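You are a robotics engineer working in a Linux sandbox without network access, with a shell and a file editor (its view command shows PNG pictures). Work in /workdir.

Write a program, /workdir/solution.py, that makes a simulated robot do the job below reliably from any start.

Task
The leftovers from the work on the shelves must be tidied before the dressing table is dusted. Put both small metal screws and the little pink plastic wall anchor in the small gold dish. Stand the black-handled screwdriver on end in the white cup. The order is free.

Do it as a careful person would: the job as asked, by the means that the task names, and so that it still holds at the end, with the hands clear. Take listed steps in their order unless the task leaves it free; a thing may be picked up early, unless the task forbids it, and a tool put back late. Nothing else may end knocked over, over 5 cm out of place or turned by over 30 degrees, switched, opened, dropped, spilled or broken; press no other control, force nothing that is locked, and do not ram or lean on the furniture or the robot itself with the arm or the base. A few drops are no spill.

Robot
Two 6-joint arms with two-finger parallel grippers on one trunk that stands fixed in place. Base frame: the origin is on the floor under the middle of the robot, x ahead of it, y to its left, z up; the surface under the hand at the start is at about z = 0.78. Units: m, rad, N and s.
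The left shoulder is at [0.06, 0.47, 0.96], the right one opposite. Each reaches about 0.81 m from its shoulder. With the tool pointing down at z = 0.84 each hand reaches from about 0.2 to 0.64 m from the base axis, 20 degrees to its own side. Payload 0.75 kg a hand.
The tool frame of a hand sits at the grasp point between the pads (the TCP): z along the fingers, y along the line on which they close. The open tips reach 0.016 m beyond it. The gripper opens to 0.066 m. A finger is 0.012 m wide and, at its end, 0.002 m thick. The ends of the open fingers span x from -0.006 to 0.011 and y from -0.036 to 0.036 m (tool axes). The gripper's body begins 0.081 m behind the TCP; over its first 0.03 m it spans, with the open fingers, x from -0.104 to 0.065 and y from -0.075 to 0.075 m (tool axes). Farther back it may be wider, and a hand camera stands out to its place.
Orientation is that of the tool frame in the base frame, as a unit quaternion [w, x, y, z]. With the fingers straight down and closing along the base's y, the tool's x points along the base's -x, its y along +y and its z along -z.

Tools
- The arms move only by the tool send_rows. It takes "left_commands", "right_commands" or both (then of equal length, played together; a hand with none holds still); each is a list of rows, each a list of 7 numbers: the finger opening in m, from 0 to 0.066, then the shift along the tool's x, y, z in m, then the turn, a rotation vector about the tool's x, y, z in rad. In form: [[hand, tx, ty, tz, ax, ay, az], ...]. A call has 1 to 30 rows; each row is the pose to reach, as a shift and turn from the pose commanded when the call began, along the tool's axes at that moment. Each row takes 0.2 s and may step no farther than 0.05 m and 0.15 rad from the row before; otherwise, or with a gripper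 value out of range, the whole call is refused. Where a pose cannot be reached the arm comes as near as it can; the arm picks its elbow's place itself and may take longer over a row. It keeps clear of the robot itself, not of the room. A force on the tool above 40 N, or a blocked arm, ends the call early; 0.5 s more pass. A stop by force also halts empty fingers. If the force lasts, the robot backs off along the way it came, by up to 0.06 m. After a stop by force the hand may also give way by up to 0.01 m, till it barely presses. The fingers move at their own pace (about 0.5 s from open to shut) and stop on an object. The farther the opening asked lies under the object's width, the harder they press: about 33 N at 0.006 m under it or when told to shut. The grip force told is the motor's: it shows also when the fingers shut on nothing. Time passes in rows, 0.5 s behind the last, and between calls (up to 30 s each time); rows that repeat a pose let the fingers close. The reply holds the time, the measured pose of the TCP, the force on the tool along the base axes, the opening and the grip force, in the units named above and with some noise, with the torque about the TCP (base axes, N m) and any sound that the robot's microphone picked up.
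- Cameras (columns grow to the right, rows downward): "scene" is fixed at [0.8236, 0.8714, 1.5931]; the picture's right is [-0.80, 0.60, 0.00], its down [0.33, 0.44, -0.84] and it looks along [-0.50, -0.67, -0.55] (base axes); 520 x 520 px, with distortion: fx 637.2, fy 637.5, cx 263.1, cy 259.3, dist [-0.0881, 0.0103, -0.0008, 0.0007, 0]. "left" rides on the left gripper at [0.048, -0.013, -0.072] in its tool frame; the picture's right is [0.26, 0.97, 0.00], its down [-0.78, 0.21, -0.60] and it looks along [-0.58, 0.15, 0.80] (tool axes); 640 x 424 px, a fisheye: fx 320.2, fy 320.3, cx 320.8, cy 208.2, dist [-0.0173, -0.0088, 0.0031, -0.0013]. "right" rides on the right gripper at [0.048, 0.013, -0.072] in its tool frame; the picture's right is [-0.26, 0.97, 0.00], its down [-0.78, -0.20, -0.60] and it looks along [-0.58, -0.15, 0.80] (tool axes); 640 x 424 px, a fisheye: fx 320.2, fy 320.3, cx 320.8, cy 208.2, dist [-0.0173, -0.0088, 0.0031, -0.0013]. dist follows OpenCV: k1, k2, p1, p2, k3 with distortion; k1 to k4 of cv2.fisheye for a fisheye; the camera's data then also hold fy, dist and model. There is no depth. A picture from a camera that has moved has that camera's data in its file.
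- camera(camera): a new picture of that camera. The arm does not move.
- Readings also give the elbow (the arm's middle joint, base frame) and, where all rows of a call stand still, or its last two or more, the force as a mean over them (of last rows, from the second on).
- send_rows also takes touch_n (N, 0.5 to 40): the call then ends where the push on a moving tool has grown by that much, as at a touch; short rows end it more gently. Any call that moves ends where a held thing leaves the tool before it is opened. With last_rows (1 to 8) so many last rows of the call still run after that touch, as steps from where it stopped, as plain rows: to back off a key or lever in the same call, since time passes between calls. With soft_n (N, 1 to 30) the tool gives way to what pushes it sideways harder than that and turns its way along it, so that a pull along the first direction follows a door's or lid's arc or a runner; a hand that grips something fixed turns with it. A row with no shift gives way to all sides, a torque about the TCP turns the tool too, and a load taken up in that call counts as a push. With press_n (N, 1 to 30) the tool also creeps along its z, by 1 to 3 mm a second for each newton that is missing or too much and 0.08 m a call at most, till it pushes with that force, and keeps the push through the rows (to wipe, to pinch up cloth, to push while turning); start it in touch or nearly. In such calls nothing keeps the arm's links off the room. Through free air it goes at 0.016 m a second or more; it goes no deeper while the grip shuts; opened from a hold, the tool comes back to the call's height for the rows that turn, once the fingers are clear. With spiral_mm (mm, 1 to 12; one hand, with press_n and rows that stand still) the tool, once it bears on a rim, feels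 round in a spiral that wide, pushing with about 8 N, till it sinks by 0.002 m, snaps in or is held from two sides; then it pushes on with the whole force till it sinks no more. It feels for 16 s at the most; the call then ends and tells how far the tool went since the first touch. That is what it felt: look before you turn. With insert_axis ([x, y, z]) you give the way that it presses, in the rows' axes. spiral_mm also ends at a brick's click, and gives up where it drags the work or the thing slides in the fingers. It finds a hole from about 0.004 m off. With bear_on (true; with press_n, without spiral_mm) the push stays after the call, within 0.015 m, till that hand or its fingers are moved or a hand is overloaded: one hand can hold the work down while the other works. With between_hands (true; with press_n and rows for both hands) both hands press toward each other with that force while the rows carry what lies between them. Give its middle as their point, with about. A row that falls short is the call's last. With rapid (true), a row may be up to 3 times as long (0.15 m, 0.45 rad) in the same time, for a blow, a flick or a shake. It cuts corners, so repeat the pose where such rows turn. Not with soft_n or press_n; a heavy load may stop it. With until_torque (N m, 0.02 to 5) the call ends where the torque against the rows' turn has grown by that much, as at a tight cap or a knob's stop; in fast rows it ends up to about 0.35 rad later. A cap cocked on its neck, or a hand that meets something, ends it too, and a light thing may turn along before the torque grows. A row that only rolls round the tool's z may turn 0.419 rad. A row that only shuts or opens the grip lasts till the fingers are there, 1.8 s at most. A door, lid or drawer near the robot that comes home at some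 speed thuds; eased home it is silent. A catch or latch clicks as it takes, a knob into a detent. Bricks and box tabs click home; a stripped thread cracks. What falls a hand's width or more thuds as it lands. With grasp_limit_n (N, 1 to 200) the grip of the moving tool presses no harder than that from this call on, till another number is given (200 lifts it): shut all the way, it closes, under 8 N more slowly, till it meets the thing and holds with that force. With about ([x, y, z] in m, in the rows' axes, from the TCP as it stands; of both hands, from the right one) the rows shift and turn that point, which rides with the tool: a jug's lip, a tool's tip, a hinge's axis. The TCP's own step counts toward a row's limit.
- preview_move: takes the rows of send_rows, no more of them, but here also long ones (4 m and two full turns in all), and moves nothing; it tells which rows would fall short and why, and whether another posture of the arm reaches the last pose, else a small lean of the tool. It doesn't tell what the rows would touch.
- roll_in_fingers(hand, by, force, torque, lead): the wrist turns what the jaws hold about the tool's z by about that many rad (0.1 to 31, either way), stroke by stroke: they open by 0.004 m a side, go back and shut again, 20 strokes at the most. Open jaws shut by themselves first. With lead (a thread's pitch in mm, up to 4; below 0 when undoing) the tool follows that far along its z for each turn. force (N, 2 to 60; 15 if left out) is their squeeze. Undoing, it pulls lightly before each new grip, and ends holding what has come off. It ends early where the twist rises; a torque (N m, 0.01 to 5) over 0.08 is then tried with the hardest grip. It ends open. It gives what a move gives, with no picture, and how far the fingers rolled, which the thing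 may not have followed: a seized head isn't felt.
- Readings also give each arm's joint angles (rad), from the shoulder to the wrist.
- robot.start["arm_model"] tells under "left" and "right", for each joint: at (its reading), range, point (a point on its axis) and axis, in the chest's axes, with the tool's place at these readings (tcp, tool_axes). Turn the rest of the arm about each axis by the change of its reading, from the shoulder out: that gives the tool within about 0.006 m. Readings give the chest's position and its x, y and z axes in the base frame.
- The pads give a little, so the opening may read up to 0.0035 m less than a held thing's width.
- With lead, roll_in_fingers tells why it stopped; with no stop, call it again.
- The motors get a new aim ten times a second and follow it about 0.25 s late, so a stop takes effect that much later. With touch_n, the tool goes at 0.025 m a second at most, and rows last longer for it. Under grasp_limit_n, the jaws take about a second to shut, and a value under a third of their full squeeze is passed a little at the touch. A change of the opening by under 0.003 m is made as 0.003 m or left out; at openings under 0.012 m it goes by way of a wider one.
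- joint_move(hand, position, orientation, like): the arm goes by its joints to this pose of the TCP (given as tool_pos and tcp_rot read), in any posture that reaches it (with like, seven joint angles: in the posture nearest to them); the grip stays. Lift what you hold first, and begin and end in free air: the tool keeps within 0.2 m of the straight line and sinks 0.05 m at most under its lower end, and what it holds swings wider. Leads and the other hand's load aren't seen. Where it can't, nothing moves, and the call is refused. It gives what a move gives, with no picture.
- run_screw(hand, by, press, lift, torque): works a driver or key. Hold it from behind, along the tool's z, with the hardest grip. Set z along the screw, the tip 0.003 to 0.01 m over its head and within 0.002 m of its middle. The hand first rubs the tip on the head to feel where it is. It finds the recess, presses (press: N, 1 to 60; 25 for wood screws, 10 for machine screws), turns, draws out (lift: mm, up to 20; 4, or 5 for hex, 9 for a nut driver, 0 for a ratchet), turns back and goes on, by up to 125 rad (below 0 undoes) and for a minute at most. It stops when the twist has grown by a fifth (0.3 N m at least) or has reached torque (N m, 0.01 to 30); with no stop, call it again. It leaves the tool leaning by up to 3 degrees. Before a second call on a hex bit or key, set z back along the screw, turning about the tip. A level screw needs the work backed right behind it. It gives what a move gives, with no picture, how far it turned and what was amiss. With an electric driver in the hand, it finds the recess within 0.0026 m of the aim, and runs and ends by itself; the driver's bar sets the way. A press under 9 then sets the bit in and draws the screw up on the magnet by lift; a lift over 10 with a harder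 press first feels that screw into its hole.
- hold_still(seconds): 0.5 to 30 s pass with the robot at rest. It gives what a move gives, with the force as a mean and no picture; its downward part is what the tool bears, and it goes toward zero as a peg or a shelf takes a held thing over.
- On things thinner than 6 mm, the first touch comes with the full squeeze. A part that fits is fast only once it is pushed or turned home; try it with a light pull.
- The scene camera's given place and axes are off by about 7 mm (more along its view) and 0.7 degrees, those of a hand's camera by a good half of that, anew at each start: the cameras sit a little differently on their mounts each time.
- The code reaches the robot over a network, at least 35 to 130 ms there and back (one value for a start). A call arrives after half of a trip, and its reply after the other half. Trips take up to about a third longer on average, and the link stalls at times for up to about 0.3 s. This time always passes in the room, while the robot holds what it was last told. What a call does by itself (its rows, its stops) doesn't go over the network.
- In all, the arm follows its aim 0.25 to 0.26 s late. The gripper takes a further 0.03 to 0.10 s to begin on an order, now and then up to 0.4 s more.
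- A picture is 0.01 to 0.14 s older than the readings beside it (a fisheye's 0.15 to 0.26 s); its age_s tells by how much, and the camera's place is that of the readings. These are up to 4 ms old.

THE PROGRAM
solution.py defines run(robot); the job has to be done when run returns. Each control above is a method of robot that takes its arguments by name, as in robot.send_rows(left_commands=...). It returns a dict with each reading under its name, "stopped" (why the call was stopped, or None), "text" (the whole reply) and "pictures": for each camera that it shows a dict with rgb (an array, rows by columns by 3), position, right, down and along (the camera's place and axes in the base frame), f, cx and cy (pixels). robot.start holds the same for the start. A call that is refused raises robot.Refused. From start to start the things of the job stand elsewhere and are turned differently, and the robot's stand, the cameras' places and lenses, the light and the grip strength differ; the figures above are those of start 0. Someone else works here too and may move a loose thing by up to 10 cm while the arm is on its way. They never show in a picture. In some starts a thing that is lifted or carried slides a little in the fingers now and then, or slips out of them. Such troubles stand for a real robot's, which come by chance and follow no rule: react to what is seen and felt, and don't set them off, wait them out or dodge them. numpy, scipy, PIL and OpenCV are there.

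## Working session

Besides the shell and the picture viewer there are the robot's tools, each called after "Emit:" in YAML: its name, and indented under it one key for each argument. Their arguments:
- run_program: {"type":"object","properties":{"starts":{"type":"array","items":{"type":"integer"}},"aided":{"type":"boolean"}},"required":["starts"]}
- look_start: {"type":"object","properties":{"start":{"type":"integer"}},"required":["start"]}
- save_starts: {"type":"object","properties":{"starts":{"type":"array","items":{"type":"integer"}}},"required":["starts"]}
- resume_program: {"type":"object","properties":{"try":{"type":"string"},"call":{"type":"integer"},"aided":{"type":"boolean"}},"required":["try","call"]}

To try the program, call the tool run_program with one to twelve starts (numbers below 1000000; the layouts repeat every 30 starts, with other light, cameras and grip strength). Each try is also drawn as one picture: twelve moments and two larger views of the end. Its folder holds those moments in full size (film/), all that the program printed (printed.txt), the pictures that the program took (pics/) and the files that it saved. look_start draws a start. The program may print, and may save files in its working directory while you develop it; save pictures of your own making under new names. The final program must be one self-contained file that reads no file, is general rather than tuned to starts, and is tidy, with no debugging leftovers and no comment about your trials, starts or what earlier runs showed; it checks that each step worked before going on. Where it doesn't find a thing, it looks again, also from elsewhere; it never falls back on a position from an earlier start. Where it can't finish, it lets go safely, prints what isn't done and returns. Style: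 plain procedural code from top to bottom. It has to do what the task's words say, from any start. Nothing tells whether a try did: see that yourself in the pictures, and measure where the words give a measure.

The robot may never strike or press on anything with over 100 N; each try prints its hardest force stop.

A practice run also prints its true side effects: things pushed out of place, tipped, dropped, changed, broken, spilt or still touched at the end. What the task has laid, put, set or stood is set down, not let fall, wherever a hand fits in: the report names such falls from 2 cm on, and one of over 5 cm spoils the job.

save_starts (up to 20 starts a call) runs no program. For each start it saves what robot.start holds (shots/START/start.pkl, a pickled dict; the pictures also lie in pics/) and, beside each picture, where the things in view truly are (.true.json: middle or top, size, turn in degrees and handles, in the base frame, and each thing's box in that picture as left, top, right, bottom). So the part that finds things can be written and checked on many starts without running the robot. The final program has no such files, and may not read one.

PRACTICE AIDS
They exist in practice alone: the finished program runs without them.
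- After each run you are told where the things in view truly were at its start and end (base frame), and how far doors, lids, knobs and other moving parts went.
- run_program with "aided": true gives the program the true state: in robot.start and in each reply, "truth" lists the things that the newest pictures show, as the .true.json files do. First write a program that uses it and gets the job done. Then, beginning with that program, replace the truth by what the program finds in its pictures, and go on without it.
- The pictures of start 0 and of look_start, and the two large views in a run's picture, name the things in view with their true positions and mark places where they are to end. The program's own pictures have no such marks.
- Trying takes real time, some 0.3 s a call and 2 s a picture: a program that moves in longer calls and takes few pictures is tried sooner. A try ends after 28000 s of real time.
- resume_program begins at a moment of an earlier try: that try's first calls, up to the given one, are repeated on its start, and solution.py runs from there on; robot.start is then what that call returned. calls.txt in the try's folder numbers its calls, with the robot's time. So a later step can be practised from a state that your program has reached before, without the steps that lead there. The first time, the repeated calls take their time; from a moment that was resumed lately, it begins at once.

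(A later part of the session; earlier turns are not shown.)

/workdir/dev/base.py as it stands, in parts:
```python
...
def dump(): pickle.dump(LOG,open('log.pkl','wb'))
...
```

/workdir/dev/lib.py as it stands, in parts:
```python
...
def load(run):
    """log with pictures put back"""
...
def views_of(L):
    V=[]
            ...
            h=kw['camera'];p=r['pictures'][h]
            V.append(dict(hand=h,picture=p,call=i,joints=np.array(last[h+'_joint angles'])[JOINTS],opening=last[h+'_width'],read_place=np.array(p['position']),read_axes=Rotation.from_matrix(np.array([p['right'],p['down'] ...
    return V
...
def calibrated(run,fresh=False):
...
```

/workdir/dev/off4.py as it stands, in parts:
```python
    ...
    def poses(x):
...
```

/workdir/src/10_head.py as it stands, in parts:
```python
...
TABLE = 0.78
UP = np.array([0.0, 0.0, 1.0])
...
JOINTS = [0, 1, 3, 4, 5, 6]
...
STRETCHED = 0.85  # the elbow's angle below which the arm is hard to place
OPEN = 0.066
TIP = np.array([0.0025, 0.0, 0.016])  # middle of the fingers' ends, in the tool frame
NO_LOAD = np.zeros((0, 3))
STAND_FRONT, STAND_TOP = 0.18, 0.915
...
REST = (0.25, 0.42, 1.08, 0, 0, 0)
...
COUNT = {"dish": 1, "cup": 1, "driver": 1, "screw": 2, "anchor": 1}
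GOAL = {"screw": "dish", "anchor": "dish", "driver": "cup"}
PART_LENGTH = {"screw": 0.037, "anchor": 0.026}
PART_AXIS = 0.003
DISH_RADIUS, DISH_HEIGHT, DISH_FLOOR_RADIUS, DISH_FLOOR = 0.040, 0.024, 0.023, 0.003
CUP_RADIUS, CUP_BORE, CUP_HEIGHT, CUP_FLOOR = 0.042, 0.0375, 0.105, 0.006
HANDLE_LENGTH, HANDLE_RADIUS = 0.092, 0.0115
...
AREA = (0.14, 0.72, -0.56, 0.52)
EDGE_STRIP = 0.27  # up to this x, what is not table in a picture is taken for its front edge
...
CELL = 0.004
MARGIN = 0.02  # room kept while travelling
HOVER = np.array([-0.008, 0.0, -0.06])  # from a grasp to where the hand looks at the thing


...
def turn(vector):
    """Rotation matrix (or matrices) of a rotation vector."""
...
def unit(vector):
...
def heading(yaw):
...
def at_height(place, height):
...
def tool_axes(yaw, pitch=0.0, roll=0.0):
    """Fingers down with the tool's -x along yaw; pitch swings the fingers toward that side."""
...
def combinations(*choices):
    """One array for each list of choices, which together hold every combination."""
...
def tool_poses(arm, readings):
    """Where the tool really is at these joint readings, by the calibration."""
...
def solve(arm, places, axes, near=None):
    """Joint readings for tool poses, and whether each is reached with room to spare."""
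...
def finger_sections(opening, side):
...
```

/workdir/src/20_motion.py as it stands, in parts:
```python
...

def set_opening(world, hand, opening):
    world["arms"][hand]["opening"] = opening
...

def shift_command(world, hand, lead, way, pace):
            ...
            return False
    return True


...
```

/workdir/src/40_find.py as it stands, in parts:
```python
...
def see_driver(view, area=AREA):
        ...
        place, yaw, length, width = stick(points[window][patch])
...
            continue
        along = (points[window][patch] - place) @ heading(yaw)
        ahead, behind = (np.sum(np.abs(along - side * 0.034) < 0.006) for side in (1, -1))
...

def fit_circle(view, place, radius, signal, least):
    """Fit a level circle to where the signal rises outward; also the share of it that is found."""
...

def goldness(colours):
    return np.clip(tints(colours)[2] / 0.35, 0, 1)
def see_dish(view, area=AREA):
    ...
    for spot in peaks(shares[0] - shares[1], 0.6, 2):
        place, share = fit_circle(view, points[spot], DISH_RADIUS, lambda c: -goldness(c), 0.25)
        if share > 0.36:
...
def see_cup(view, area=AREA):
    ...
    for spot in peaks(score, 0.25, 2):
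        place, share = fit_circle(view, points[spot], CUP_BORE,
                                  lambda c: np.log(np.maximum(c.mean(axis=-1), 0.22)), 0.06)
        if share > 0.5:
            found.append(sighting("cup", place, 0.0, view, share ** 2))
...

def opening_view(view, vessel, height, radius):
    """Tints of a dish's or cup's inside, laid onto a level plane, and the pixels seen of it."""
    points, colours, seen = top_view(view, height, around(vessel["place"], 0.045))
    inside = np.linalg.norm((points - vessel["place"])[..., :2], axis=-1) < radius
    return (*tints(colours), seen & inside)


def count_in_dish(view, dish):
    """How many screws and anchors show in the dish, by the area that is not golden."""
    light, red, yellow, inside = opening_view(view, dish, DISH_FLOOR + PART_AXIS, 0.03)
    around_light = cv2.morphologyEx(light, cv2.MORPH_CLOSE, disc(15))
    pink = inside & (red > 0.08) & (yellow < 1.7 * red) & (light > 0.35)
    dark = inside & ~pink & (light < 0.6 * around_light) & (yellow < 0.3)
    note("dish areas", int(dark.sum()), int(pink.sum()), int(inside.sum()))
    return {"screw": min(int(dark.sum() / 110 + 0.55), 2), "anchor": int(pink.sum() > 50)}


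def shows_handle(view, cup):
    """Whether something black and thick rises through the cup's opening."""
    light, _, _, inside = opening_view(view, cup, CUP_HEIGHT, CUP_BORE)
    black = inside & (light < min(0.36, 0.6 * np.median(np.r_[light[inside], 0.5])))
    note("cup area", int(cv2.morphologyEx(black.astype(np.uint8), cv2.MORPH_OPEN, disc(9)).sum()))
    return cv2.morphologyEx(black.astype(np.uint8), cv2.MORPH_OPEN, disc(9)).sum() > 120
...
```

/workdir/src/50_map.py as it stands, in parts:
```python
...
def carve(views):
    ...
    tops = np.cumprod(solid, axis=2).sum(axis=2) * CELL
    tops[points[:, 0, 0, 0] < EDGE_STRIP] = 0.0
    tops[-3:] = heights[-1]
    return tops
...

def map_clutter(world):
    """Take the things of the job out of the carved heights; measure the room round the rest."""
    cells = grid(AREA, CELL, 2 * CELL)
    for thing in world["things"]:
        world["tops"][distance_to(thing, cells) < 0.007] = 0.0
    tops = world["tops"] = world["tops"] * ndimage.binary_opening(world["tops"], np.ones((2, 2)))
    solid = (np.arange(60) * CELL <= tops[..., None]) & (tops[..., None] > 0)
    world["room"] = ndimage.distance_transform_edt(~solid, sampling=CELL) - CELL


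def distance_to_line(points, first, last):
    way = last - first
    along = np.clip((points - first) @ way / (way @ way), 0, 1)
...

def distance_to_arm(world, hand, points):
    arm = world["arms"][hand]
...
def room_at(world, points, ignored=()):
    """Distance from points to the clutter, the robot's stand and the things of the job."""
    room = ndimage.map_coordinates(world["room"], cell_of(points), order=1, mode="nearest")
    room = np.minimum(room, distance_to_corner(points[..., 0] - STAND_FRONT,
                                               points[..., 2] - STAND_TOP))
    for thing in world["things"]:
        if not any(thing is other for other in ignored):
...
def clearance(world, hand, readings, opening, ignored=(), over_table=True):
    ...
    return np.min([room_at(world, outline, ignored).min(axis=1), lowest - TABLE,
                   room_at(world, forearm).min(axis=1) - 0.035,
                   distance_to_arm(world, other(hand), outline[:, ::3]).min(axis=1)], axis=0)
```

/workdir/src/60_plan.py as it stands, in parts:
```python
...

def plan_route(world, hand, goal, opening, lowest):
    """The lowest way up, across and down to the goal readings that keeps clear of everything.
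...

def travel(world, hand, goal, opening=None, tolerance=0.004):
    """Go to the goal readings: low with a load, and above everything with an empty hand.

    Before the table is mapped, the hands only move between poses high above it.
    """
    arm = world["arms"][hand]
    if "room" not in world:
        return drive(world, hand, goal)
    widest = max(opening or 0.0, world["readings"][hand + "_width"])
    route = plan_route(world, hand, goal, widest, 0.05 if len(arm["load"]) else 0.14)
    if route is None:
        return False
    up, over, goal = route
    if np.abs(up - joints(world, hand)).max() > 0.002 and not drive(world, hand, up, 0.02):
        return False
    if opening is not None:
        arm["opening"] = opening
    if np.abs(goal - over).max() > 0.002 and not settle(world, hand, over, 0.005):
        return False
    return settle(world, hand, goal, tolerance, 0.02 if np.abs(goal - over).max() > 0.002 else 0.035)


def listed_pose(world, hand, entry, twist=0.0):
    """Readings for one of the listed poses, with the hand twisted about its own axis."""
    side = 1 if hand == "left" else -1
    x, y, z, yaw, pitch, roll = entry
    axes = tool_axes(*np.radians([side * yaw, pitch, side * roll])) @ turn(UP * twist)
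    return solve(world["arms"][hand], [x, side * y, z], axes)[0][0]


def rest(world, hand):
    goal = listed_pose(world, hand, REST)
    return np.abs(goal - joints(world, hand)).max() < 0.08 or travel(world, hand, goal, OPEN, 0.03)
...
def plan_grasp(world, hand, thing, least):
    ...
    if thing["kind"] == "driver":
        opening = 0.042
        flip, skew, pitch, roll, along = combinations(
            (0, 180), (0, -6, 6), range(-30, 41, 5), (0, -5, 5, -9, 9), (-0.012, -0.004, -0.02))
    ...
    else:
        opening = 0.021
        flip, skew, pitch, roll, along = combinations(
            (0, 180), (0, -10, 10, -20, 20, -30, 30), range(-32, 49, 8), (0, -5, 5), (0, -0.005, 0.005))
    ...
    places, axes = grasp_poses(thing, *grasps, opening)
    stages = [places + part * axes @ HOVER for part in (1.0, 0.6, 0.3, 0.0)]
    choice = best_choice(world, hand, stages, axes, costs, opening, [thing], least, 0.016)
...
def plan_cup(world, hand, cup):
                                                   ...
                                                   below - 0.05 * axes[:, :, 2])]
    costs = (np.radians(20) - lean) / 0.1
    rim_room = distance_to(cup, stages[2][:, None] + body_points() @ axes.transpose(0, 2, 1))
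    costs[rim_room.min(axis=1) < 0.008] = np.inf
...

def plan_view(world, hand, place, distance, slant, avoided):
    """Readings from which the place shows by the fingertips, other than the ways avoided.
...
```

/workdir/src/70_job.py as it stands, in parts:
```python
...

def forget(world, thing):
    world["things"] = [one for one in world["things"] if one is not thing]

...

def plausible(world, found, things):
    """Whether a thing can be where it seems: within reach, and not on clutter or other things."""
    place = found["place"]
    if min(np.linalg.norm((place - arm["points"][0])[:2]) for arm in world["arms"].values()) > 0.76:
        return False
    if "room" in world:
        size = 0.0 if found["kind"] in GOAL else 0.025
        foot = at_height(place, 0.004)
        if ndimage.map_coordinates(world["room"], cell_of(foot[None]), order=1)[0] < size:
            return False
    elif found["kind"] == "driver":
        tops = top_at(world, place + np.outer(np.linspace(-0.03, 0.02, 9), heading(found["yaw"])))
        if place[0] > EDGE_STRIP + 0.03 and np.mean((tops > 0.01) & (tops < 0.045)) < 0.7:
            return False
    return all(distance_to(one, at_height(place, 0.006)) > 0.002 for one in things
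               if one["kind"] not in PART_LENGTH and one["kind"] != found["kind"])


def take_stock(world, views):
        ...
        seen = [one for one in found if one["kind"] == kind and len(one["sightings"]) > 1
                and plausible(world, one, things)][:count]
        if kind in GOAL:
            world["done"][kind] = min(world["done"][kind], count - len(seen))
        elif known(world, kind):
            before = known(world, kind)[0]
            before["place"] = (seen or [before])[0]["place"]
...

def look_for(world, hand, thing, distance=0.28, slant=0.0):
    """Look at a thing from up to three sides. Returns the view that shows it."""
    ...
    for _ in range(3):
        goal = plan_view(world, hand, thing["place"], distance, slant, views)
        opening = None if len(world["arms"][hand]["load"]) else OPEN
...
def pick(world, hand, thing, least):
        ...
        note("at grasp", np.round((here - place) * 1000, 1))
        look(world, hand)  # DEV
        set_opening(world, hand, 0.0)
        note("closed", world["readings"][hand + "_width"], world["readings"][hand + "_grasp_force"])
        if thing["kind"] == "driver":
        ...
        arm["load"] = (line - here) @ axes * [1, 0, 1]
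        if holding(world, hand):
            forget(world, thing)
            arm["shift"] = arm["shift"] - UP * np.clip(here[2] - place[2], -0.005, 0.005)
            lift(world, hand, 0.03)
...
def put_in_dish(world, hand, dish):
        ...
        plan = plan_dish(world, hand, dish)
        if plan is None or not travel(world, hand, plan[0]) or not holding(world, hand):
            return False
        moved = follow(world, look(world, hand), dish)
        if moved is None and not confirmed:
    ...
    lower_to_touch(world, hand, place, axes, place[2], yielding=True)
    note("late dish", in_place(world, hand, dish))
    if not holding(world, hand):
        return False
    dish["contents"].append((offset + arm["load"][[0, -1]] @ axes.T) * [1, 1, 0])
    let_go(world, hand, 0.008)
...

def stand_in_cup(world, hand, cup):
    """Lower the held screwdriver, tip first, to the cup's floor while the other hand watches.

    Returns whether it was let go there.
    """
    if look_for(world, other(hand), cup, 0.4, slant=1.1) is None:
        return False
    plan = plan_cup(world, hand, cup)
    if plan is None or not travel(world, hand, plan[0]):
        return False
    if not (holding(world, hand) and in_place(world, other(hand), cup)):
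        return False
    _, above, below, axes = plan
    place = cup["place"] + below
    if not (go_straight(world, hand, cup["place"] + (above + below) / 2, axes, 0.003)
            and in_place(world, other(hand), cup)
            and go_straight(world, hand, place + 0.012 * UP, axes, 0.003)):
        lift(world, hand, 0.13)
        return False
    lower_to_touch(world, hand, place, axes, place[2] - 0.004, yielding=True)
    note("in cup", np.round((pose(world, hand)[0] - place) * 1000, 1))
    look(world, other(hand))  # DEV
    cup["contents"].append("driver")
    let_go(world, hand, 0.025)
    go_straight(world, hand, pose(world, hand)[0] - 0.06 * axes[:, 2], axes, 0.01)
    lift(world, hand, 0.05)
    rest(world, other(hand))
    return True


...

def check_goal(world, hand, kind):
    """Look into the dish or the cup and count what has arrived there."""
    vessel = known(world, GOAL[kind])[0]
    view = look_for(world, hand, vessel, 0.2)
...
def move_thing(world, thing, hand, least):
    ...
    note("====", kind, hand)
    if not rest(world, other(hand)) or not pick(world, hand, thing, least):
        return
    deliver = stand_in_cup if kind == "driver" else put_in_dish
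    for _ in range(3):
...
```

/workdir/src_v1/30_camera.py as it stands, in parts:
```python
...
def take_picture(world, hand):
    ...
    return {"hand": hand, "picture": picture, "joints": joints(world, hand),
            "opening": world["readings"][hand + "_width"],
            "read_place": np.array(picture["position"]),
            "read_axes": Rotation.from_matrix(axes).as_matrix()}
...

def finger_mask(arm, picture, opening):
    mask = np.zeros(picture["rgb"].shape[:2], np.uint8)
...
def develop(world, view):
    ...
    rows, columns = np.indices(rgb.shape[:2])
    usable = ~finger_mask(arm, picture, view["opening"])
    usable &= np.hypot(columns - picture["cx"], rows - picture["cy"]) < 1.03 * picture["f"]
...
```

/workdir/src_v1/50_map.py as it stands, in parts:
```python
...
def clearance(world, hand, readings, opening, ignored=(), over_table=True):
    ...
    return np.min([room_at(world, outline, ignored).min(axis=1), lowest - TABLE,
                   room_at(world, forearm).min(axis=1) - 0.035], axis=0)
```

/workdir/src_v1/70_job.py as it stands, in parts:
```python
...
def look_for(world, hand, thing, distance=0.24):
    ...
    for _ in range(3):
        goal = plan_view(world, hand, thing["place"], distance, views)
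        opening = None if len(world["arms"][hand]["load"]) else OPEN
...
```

View /workdir/view/a.png

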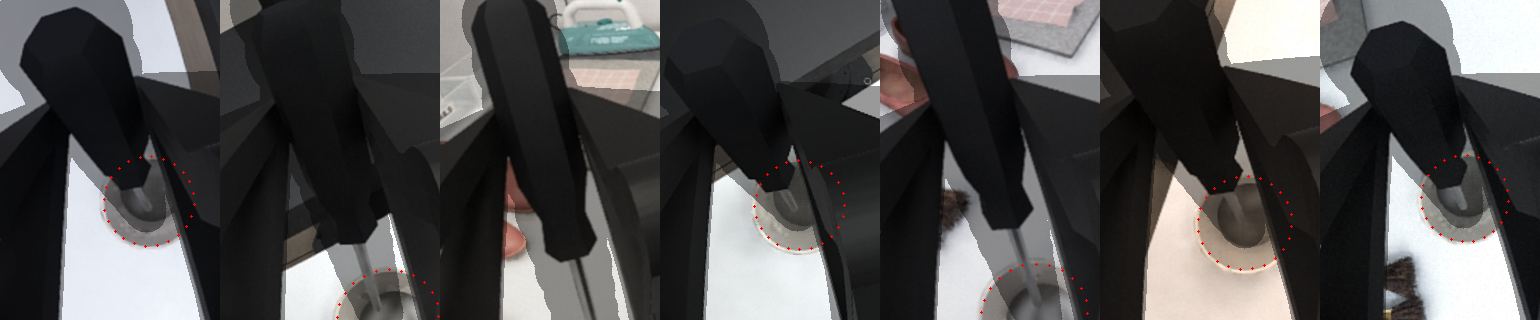

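```bash
cd /workdir && cat > dev/ed.py <<'EOF'
def sub(f,a,b,cnt=1):
    f='/workdir/src/'+f;s=open(f).read(); assert s.count(a)>=1,(f,a); assert cnt!=1 or s.count(a)==1,(f,a,s.count(a)); open(f,'w').write(s.replace(a,b))
def fn(f,name,new):
    """replace top-level function"""
    import re
    f='/workdir/src/'+f;s=open(f).read();i=s.index('def '+name+'(')
    m=re.search(r'\n\n\n(?=\S)',s[i:]);j=i+m.start() if m else len(s.rstrip('\n'))
    if new: s=s[:i]+new.strip('\n')+s[j:]
    else: s=s[:i]+s[j+3:]
    open(f,'w').write(s)
EOF
python - <<'EOF'
exec(open('/workdir/dev/ed.py').read())
H,M,C,F,P,L,J='10_head.py 20_motion.py 30_camera.py 40_find.py 50_map.py 60_plan.py 70_job.py'.split()
sub(H,'''HOVER = np.array([-0.008, 0.0, -0.06])  # from a grasp to where the hand looks at the thing
''','''CARRY_HEIGHT, EMPTY_HEIGHT = 0.05, 0.14  # the least heights at which the tool travels
''')
# camera
sub(C,'''            "opening": world["readings"][hand + "_width"],
''','''            "opening": world["readings"][hand + "_width"], "load": world["arms"][hand]["load"],
''')
fn(C,'finger_mask','''
def hand_mask(arm, view):
    """The pixels that the fingers and their load hide."""
    picture = view["picture"]
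    mask = np.zeros(picture["rgb"].shape[:2], np.uint8)
    for side in (-1, 1):
        corners = project_from_tool(arm, picture, finger_sections(view["opening"], side))
        for pair in zip(corners[:-1], corners[1:]):
            cv2.fillConvexPoly(mask, cv2.convexHull(np.vstack(pair).round().astype(np.int32)), 1)
    for point in view["load"]:
        gripped = np.linalg.norm(point - view["load"][0]) < HANDLE_LENGTH
        radius = view["opening"] / 2 + 0.003 if gripped else 0.006
        size = picture["f"] * radius / np.linalg.norm(point - arm["camera_place"])
        cv2.circle(mask, project_from_tool(arm, picture, point).round().astype(int), int(size), 1, -1)
    return cv2.dilate(mask, np.ones((5, 5), np.uint8)) > 0
''')
sub(C,'~finger_mask(arm, picture, view["opening"])','~hand_mask(arm, view)')
# find
sub(F,'''        if not (0.85 < length / HANDLE_LENGTH < 1.32 and 0.017 < width < 0.036
                and abs(red[window][patch].mean()) < 0.1 and seen[window][border(patch, 0, 3)].all()):
''','''        if not (0.85 < length / HANDLE_LENGTH < 1.32 and 0.017 < width < 0.036
                and abs(red[window][patch].mean()) < 0.1
                and seen[window][border(patch, 0, 3)].mean() > 0.85):
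''')
fn(F,'fit_circle','''
def fit_rim(view, kind, place):
    """Fit the dish's or the cup's rim: its middle, and the shares of it found and in view.

    Outward, the dish's gold ends at the rim, and the cup's grey inside gives way to white.
    """
    radius, least = (DISH_RADIUS, 0.25) if kind == "dish" else (CUP_BORE, 0.06)
    spokes = heading(np.arange(72) * np.pi / 36)
    for reach in (0.008, 0.004, 0.003):
        radii = radius + np.arange(-reach - 0.0015, reach + 0.0016, 0.0005)
        pixels = project(view, place + spokes[:, None] * radii[:, None])
        light, _, yellow = tints(sample(view["colours"], pixels))
        profile = -np.clip(yellow / 0.35, 0, 1) if kind == "dish" else np.log(np.maximum(light, 0.22))
        rise = profile[:, 6:] - profile[:, :-6]
        shown = sample(view["usable"], pixels).min(axis=1) > 0.99
        good = shown & (rise.max(axis=1) > least)
        if good.sum() < 12:
            return place, 0.0, shown.mean()
        edge = (place + spokes * radii[3 + rise.argmax(axis=1), None])[good, :2]
        fit = least_squares(lambda c: np.linalg.norm(edge - c, axis=1) - radius, place[:2],
                            loss="cauchy", f_scale=0.001, x_scale=0.001)
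        place = np.r_[fit.x, place[2]]
    return place, np.sum(np.abs(fit.fun) < 0.002) / len(spokes), shown.mean()


def rim_is_gone(view, vessel):
    """Whether the view shows enough of where the rim was to tell that it is no longer there."""
    place, found, shown = fit_rim(view, vessel["kind"], vessel["place"])
    note("rim", vessel["kind"], found, shown, np.linalg.norm(place - vessel["place"]))
    return shown > 0.28 and (found < 0.45 * shown or np.linalg.norm(place - vessel["place"]) > 0.008)
''')
fn(F,'goldness','')
sub(F,'place, share = fit_circle(view, points[spot], DISH_RADIUS, lambda c: -goldness(c), 0.25)','place, share, _ = fit_rim(view, "dish", points[spot])')
sub(F,'''        place, share = fit_circle(view, points[spot], CUP_BORE,
                                  lambda c: np.log(np.maximum(c.mean(axis=-1), 0.22)), 0.06)
''','''        place, share, _ = fit_rim(view, "cup", points[spot])
''')
fn(F,'opening_view','''
def opening_view(view, vessel, height, radius):
    """A dish's or cup's inside, laid onto a level plane: points, tints and which of them count."""
    points, colours, seen = top_view(view, height, around(vessel["place"], 0.045))
    inside = np.linalg.norm((points - vessel["place"])[..., :2], axis=-1) < radius
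    return points, *tints(colours), seen & inside


def count_lines(points):
    normals = heading(np.arange(0, np.pi, 0.06))
    count = 0
    while len(points):
        across = normals @ points.T
        support = (np.abs(across[:, :, None] - across[:, None]) < 0.0011).sum(axis=2)
        note("line", support.max())
        if support.max() < 28:
            break
        angle, point = np.unravel_index(support.argmax(), support.shape)
        points = points[np.abs(across[angle] - across[angle, point]) > 0.004]
        count += 1
    return count
''')
fn(F,'count_in_dish','''
def count_in_dish(view, dish):
    """How many screws (dark lines) and anchors (a pink patch) show in the dish."""
    points, light, red, yellow, inside = opening_view(view, dish, DISH_FLOOR + PART_AXIS, 0.028)
    pink = inside & (red > 0.08) & (yellow < 1.7 * red) & (light > 0.35)
    dark = inside & (light < 0.7 * cv2.morphologyEx(light, cv2.MORPH_CLOSE, disc(15))) & (yellow < 0.5)
    note("dish areas", int(dark.sum()), int(pink.sum()), int(inside.sum()))
    return {"screw": count_lines(points[dark & ~ndimage.binary_dilation(pink)]),
            "anchor": int(pink.sum() > 50)}
''')
fn(F,'shows_handle','''
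def count_in_cup(view, cup):
    """One screwdriver if something black and thick rises through the cup's opening."""
    _, light, _, _, inside = opening_view(view, cup, CUP_HEIGHT, CUP_BORE)
    black = inside & (light < min(0.36, 0.6 * np.median(np.r_[light[inside], 0.5])))
    note("cup area", int(cv2.morphologyEx(black.astype(np.uint8), cv2.MORPH_OPEN, disc(9)).sum()))
    return {"driver": int(cv2.morphologyEx(black.astype(np.uint8), cv2.MORPH_OPEN, disc(9)).sum() > 120)}


def handle_sits_right(arm, view):
    """Whether the picture is black all along where the held handle is thought to be."""
    core = np.linspace(arm["load"][1], arm["load"][7], 20)[:, None] + np.outer([-3, 3], [0, 0.001, 0])
    light = sample(view["colours"], project_from_tool(arm, view["picture"], core)).mean(axis=2)
    note("handle", np.mean(light < 0.4), np.percentile(light, 85))
    return np.mean(light < 0.4) > 0.85
''')
# map
sub(P,'''    tops[points[:, 0, 0, 0] < EDGE_STRIP] = 0.0
''','')
fn(P,'top_at','''
def read_map(chart, points):
    return ndimage.map_coordinates(chart, cell_of(points)[:chart.ndim], order=1, mode="nearest")
''')
fn(P,'map_clutter','''
def map_clutter(world):
    """Take the things of the job out of the carved heights; measure the room round the rest."""
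    cells, tops = grid(AREA, CELL, 2 * CELL), world["tops"]
    for thing in world["things"]:
        tops[distance_to(thing, cells) < 0.007] = 0.0
    tops *= ndimage.binary_opening(tops, np.ones((2, 2)))
    world["bare"] = ndimage.distance_transform_edt(tops == 0, sampling=CELL)
    standing = (tops > 0) & (cells[..., 0] > EDGE_STRIP)
    solid = (np.arange(60) * CELL <= tops[..., None]) & standing[..., None]
    world["room"] = ndimage.distance_transform_edt(~solid, sampling=CELL) - CELL
''')
sub(P,'''    room = ndimage.map_coordinates(world["room"], cell_of(points), order=1, mode="nearest")
    room = np.minimum(room, distance_to_corner(points[..., 0] - STAND_FRONT,
                                               points[..., 2] - STAND_TOP))
''','''    room = np.minimum(read_map(world["room"], points),
                      distance_to_corner(points[..., 0] - STAND_FRONT, points[..., 2] - STAND_TOP))
''')
fn(P,'distance_to_arm','')
sub(P,'''.min(axis=1) - 0.035,
                   distance_to_arm(world, other(hand), outline[:, ::3]).min(axis=1)], axis=0)''','''.min(axis=1) - 0.035], axis=0)


def slip_risk(world, places, axes, load):
    """How bad a slip of the load would be at these tool poses.

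    It grows with the height, and with clutter or the table's edge near where the load would lie.
    """
    points = load @ axes.transpose(0, 2, 1) + places[:, None]
    toppling = unit((points[:, :1] - points[:, -1:]) * [1, 1, 0] + 1e-9)
    landing = points[:, -1:] + np.linalg.norm(load - load[-1], axis=1)[:, None] * toppling
    height = np.maximum(points[..., 2].mean(axis=1) - TABLE, 0.01)
    crowding = 1 - read_map(world["bare"], landing).min(axis=1) / (0.03 + 0.45 * height)
    return height * (1 + 12 * np.maximum(crowding, 0) ** 2)''')
# plan
fn(L,'plan_route','''
def spare_room(world, hand, stops, opening):
    """The least room beyond what is needed on a way through the stops.

    Less than the margin is needed near an end that has less, and a hand that starts inside the
    room kept round something may rise out of it.
    """
    steps = np.vstack([np.linspace(first, last, int(np.abs(last - first).max() / 0.03) + 2)
                       for first, last in zip(stops, stops[1:])])
    room = clearance(world, hand, steps, opening)
    places = tool_poses(world["arms"][hand], steps)[0][:, :2]
    gone, to_go = (np.linalg.norm(places - places[end], axis=1) for end in (0, -1))
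    need = np.minimum(room[0] + 0.3 * gone, room[-1] + 0.3 * to_go) - 0.003
    leaving = np.cumprod(room < 0) > 0
    return np.min(np.where(leaving & (gone < 0.02), 0.0, room - np.minimum(need, MARGIN)))


def plan_route(world, hand, goal, opening):
    """The lowest way up, across and down to the goal readings that keeps clear of everything."""
    arm, now = world["arms"][hand], joints(world, hand)
    if clearance(world, hand, goal, opening)[0] < -0.005:
        return None
    best, best_spare = None, -0.012
    for height in np.arange(CARRY_HEIGHT if len(arm["load"]) else EMPTY_HEIGHT, 0.33, 0.02):
        stops = [now, raised(arm, now, height), raised(arm, goal, height), goal]
        if stops[1] is None or stops[2] is None:
            continue
        spare = spare_room(world, hand, stops, opening)
        if spare > best_spare + 0.001:
            best, best_spare = stops[1:], spare
        if best_spare >= -0.001:
            break
    note("route", hand, height, best_spare, clearance(world, hand, np.array([now, goal]), opening))
    return best


def plan_stop(world, hand, goal):
    """A low stop on the way to the goal readings, chosen so that a slip would do least harm."""
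    arm, now = world["arms"][hand], joints(world, hand)
    low = raised(arm, now, CARRY_HEIGHT)
    if low is None:
        return None
    (place, end), (axes, end_axes) = tool_poses(arm, np.array([low, goal]))
    x, y, yaw = combinations(np.arange(0.24, 0.52, 0.03), np.arange(-0.42, 0.43, 0.04),
                             np.radians(range(-100, 101, 20)))
    places, axes = np.c_[x, y, np.full_like(x, place[2])], turn(np.outer(yaw, UP)) @ axes
    stops, reached = solve(arm, places, axes, low)
    rise = max((end + end_axes @ arm["load"][-1])[2] - place[2], 0.0)
    highs, also = solve(arm, places + rise * UP, axes, stops)
    keep = reached & also & (highs[:, 2] > STRETCHED)
    ways = np.stack(np.broadcast_arrays(low, stops, highs, goal), axis=1)[keep]
    steps = np.linspace(ways[:, :-1], ways[:, 1:], 7, axis=2).reshape(-1, 6)
    places, axes = tool_poses(arm, steps)
    ends = (arm["load"][[0, -1]] @ axes.transpose(0, 2, 1) + places[:, None]).reshape(-1, 21, 2, 3)
    lengths = np.linalg.norm(np.diff(ends, axis=1), axis=3).mean(axis=2)
    risks = slip_risk(world, places, axes, arm["load"]).reshape(-1, 21)
    costs = np.sum(lengths * (risks[:, 1:] + risks[:, :-1]), axis=1)
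    for index in np.argsort(costs)[:150]:
        if (clearance(world, hand, ways[index, 1:3], 0.025).min() > MARGIN
                and spare_room(world, hand, [now, *ways[index, :2]], 0.025) > -0.001):
            note("stop", tool_poses(arm, ways[index, 1])[0][0], np.degrees(yaw[keep][index]), costs[index], costs.min())
            return ways[index, 1]
''')
fn(L,'travel','''
def travel(world, hand, goal, opening=None, tolerance=0.004):
    """Go to the goal readings: low with a load, and above everything with an empty hand.

    Before the table is mapped, the hands only move between poses high above it.
    """
    arm = world["arms"][hand]
    if "room" not in world:
        return drive(world, hand, goal)
    route = plan_route(world, hand, goal, max(opening or 0.0, world["readings"][hand + "_width"]))
    if route is None:
        return False
    up, over, goal = route
    pace = 0.025 if len(arm["load"]) else 0.035
    if not settle(world, hand, up, 0.007, 0.02):
        return False
    if opening is not None:
        arm["opening"] = opening
    if np.abs(goal - over).max() < 0.002:
        return settle(world, hand, goal, tolerance, pace)
    return settle(world, hand, over, 0.005, pace) and settle(world, hand, goal, tolerance, 0.02)


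def carry(world, hand, goal):
    """Travel with a load; from afar by way of a low stop over bare table."""
    places = tool_poses(world["arms"][hand], np.array([joints(world, hand), goal]))[0]
    if places[0, 2] < TABLE + 2 * CARRY_HEIGHT and np.linalg.norm(places[1] - places[0]) > 0.12:
        stop = plan_stop(world, hand, goal)
        if stop is not None and not travel(world, hand, stop, tolerance=0.012):
            return False
    return travel(world, hand, goal)
''')
sub(L,'''        opening = 0.042
''','''        opening, hover = 0.042, np.array([0.0, 0.0, -0.06])
''')
sub(L,'''        opening = 0.021
''','''        opening, hover = 0.021, np.array([-0.008, 0.0, -0.06])
''')
sub(L,'axes @ HOVER','axes @ hover')
sub(L,'''    costs = (np.radians(20) - lean) / 0.1
''','''    costs = (np.radians(20) - lean) / 0.1 + 3 * slip_risk(world, stages[0], axes, arm["load"])
''')
fn(L,'plan_view','''
def plan_view(world, hand, place, distance, avoided):
    """Readings from which the place shows between the fingertips, other than the ways avoided."""
    arm = world["arms"][hand]
    yaw, pitch, roll = combinations(np.radians(range(0, 360, 20)), np.radians(range(-30, 46, 15)),
                                    np.radians((-20, 0, 20)))
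    axes = tool_axes(yaw, pitch, roll)
    sight = axes @ unit(TIP + [0.024 if len(arm["load"]) else 0.01, 0, 0] - arm["camera_place"])
    costs = 8 * (1 + sight[:, 2])
    for view in avoided:
        costs += 6 * np.maximum(axes[:, :, 0] @ view["axes"] @ arm["camera_axes"][0], 0)
    places = place - distance * sight - axes @ arm["camera_place"]
    choice = best_choice(world, hand, [places], axes, costs, OPEN, [], MARGIN, 2 * MARGIN)
    if choice:
        return choice[1][0]
''')
# job
fn(J,'plausible','''
def plausible(world, found, things):
    """Whether a thing can be where it seems: within reach, and not on clutter or other things."""
    kind, place = found["kind"], found["place"]
    if min(np.linalg.norm((place - arm["points"][0])[:2]) for arm in world["arms"].values()) > 0.76:
        return False
    half = {"driver": 0.035, "dish": 0.02, "cup": 0.02}.get(kind, 0.01)
    tops = read_map(world["tops"], place + np.outer(np.linspace(-half, half, 9), heading(found["yaw"])))
    own = 2 * (place[2] - TABLE) if kind in GOAL else place[2] - TABLE
    if "room" in world:
        fits = tops < 0.01
    else:
        fits = (tops < own + 0.025) & (tops >= 0.4 * own - 0.004)
    return fits.mean() > 0.7 and all(
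        distance_to(one, at_height(place, 0.006)) > 0.002 for one in things
        if one["kind"] not in PART_LENGTH and one["kind"] != kind)
''')
sub(J,'''                and plausible(world, one, things)][:count]
        if kind in GOAL:
            world["done"][kind] = min(world["done"][kind], count - len(seen))
        elif known(world, kind):
''','''                and plausible(world, one, things)][:count - world["done"].get(kind, 0)]
        if kind not in GOAL and known(world, kind):
''')
sub(J,'def look_for(world, hand, thing, distance=0.28, slant=0.0):','def look_for(world, hand, thing, distance=0.28):')
sub(J,'distance, slant, views','distance, views')
fn(J,'in_place','')
fn(J,'stand_in_cup','''
def stand_in_cup(world, hand, cup):
    """Lower the held screwdriver, tip first, to the cup's floor. Returns whether it was let go."""
    plan = plan_cup(world, hand, cup)
    if plan is None or not carry(world, hand, plan[0]):
        return False
    view = look(world, hand)
    if rim_is_gone(view, cup):
        follow(world, view, cup)
        return False
    if not (holding(world, hand) and handle_sits_right(world["arms"][hand], view)):
        return False
    _, above, below, axes = plan
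    place = cup["place"] + below
    entered = (go_straight(world, hand, cup["place"] + (above + below) / 2, axes, 0.003, 0.02)
               and go_straight(world, hand, place + 0.016 * UP, axes, 0.003))
    if entered:
        lower_to_touch(world, hand, place, axes, place[2] - 0.004, yielding=True)
    elif holding(world, hand):
        lift(world, hand, 0.13)
        return False
    note("in cup", np.round((pose(world, hand)[0] - place) * 1000, 1))
    look(world, hand)  # DEV
    cup["contents"].append("driver")
    let_go(world, hand, 0.025)
    go_straight(world, hand, pose(world, hand)[0] - 0.06 * axes[:, 2], axes, 0.01)
    lift(world, hand, 0.05)
    return True
''')
sub(J,'''        look(world, hand)  # DEV
        set_opening''','''        set_opening''')
sub(J,'''        if holding(world, hand):
            forget(world, thing)
''','''        if holding(world, hand) and (thing["kind"] != "driver"
                                     or handle_sits_right(arm, look(world, hand))):
            forget(world, thing)
''')
sub(J,'''            look(world, hand)  # DEV
            return True
''','''            return True
''')
sub(J,'''        if plan is None or not travel(world, hand, plan[0]) or not holding(world, hand):
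            return False
        moved = follow(world, look(world, hand), dish)''','''        if plan is None or not carry(world, hand, plan[0]) or not holding(world, hand):
            return False
        moved = follow(world, look(world, hand), dish)''')
sub(J,'''    note("late dish", in_place(world, hand, dish))
    if not holding(world, hand):
        return False
''','''    if rim_is_gone(look(world, hand), dish) or not holding(world, hand):
        return False
''')
sub(J,'''    if plan is None or not travel(world, hand, plan[0]):
        place, axes''','''    if plan is None or not carry(world, hand, plan[0]):
        place, axes''')
fn(J,'check_goal','''
def check_goal(world, hand, vessel):
    """Look into the dish or the cup and count what is there."""
    view = look_for(world, hand, vessel, 0.22)
    if view is None:
        return
    counts = count_in_dish(view, vessel) if vessel["kind"] == "dish" else count_in_cup(view, vessel)
    for kind, count in counts.items():
        world["done"][kind] = min(count, COUNT[kind] - len(known(world, kind)))
    if not any(counts.values()):
        vessel["contents"] = []
''')
sub(J,'''            check_goal(world, hand, kind)
            return
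''','''            check_goal(world, hand, vessel)
            return
''')
sub(J,'''        forget(world, thing)
        check_goal(world, hand, kind)''','''        forget(world, thing)
        check_goal(world, hand, vessel)''')
sub(J,'''                        check_goal(world, hand, kind)''','''                        check_goal(world, hand, known(world, GOAL[kind])[0])''')
sub(J,'''    if not rest(world, other(hand)) or not pick(world, hand, thing, least):
        return
''','''    if not rest(world, other(hand)):
        return
    if kind == "driver" and hand == nearer_hand(world, vessel):
        look_for(world, hand, vessel, 0.22)
    if not pick(world, hand, thing, least):
        return
''')
EOF
sed -i "s/opening=last\[h+'_width'\],/opening=last[h+'_width'],load=NO_LOAD,/" dev/lib.py
cat > dev/off16.py <<'EOF'
exec(open('/workdir/dev/lib.py').read())
def note(*a):
    if a[0] in('stop','stock'): print('   #',*[np.round(x,3).tolist() if isinstance(x,(np.ndarray,float)) else x for x in a])
def world_of(run):
    w,V,L=calibrated(run);f=f'/workdir/runs/{run}/tops.npy'
    if not os.path.exists(f): np.save(f,carve(V[:16]))
    w['tops']=np.load(f);w['things']=[];w['done']=dict.fromkeys(GOAL,0)
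    g=f'/workdir/runs/{run}/things.pkl'
    if not os.path.exists(g):
        take_stock(w,V[:16]);pickle.dump([{**t,'sightings':len(t['sightings'])} for t in w['things']],open(g,'wb'))
    w['things']=pickle.load(open(g,'rb'));map_clutter(w);w['readings']=dict(L[0][2])
    return w,V,L
def setq(w,h,q):
    a=np.zeros(7);a[JOINTS]=q;w['readings'][h+'_joint angles']=a
if __name__=='__main__' and len(sys.argv)>1:
  ims=[]
  for run in sys.argv[1:]:
    w,V,L=world_of(run);print(run)
    im=cv2.resize(cv2.applyColorMap((np.minimum(w['tops']*1750,255)).astype(np.uint8),cv2.COLORMAP_BONE),None,fx=2,fy=2,interpolation=0)
    P=lambda p:tuple((cell_of(p)[[1,0]]*2).astype(int).tolist())
    for v in w['things'][:2]: cv2.circle(im,P(v['place']),20,(0,255,255),1)
    all_=w['things']
    for o in all_[2:]:
        h='right' if o['kind']=='driver' else 'left';arm=w['arms'][h];setq(w,h,listed_pose(w,h,REST))
        w['things']=all_ if h=='left' else all_[:3]
        g=plan_grasp(w,h,o,0.002)
        if g is None: print('  NONE',o['kind']);continue
        p,R=grasp_poses(o,*g[0]);way=heading(o['yaw'])
        line=o['place']+np.outer(np.linspace(-0.046,0.132,15) if h=='right' else np.linspace(-0.018,0.018,4),way)
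        arm['load']=(line-p)@R*[1,0,1];w['things']=[x for x in w['things'] if x is not o]
        q=solve(arm,p+0.02*UP,R,g[1])[0][0];setq(w,h,q)
        goal=(plan_cup(w,h,all_[1]) if h=='right' else plan_dish(w,h,all_[0]))[0]
        t=time.time();s=plan_stop(w,h,goal);t=time.time()-t;stops=[q]
        if s is not None: stops+=plan_route(w,h,s,0.023);setq(w,h,s)
        stops+=plan_route(w,h,goal,0.023)
        print('  ',o['kind'],round(t,1),'heights',[int((z-TABLE)*1000) for z in tool_poses(arm,np.array(stops))[0][:,2]])
        for a,b in zip(stops,stops[1:]):
            for pp,RR in zip(*tool_poses(arm,np.linspace(a,b,6))):
                e=arm['load'][[0,-1]]@RR.T+pp;c=(0,255,0) if pp[2]<TABLE+0.075 else (0,0,255);cv2.line(im,P(e[0]),P(e[1]),c,1)
        arm['load']=NO_LOAD
    ims.append(im[::-1,::-1][:,40:-40])
  while len(ims)%3: ims.append(0*ims[0])
  cv2.imwrite('view/a.png',np.vstack([np.hstack(ims[i:i+3]) for i in range(0,len(ims),3)]))
EOF
time python dev/off16.py 010_start{66,67,68,70,74,76} | cut -c1-150
```

```text
   # stock [('dish', 8, [0.456, 0.254]), ('driver', 4, [0.359, -0.096]), ('screw', 5, [0.547, 0.224]), ('screw', 4, [0.42, 0.162]), ('anchor', 8, [0.4
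010_start66
   screw 0.8 heights [37, 49, 67, 67]
   # stop [0.42, 0.18, 0.83] 0.0 0.009 0.008
   screw 0.4 heights [35, 49, 49, 49, 69, 69, 66]
   # stop [0.45, 0.18, 0.83] 20.0 0.017 0.017
   anchor 0.4 heights [35, 49, 49, 49, 69, 69, 66]
   # stock [('dish', 9, [0.38, 0.302]), ('driver', 6, [0.396, 0.072]), ('screw', 7, [0.537, 0.236]), ('screw', 6, [0.276, 0.168]), ('anchor', 7, [0.26
010_start67
   # stop [0.45, 0.26, 0.83] 80.0 0.02 0.02
   screw 0.4 heights [36, 49, 49, 49, 69, 69, 66]
   # stop [0.33, 0.22, 0.83] 0.0 0.015 0.014
   screw 0.4 heights [35, 49, 49, 49, 69, 69, 66]
   # stop [0.33, 0.22, 0.83] -60.0 0.017 0.016
   anchor 0.4 heights [36, 49, 49, 49, 69, 69, 66]
   # stock [('driver', 7, [0.42, -0.076]), ('screw', 7, [0.396, 0.002]), ('screw', 7, [0.437, -0.011]), ('anchor', 9, [0.335, -0.029])]
010_start68
   # stop [0.42, -0.02, 0.83] 40.0 0.004 0.004
   screw 0.4 heights [36, 49, 49, 49, 49, 50, 50]
   # stop [0.36, -0.02, 0.83] 0.0 0.007 0.007
   anchor 0.4 heights [36, 49, 49, 49, 49, 52, 52]
   # stock [('driver', 5, [0.358, -0.105]), ('screw', 9, [0.365, 0.03]), ('screw', 7, [0.482, 0.134]), ('anchor', 10, [0.262, 0.038])]
010_start70
   # stop [0.39, 0.02, 0.83] 40.0 0.02 0.02
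   screw 0.4 heights [35, 49, 49, 49, 49, 53, 53]
   # stop [0.3, -0.02, 0.83] -40.0 0.011 0.011
   anchor 0.4 heights [36, 49, 49, 49, 69, 69, 52]
   # stock [('dish', 9, [0.444, 0.221]), ('driver', 8, [0.446, -0.042]), ('screw', 10, [0.495, 0.009]), ('screw', 8, [0.352, 0.008]), ('anchor', 8, [0
010_start74
   # stop [0.45, 0.14, 0.83] -80.0 0.017 0.017
   screw 0.4 heights [37, 49, 49, 49, 89, 89, 66]
   # stop [0.42, 0.14, 0.83] 0.0 0.019 0.019
   screw 0.4 heights [35, 49, 49, 49, 69, 69, 66]
   # stop [0.45, 0.14, 0.83] 80.0 0.015 0.015
   anchor 0.4 heights [36, 49, 49, 49, 69, 69, 67]
   # stock [('driver', 9, [0.455, 0.038]), ('screw', 7, [0.339, 0.083]), ('screw', 7, [0.389, 0.076]), ('anchor', 6, [0.418, -0.091])]
010_start76
   # stop [0.39, 0.06, 0.83] 0.0 0.006 0.005
   screw 0.4 heights [35, 49, 49, 49, 69, 69, 54]
   # stop [0.42, -0.02, 0.83] 60.0 0.01 0.01
   anchor 0.4 heights [37, 49, 49, 49, 69, 69, 53]
real	1m24.517s
user	1m23.501s
sys	0m3.579s
```

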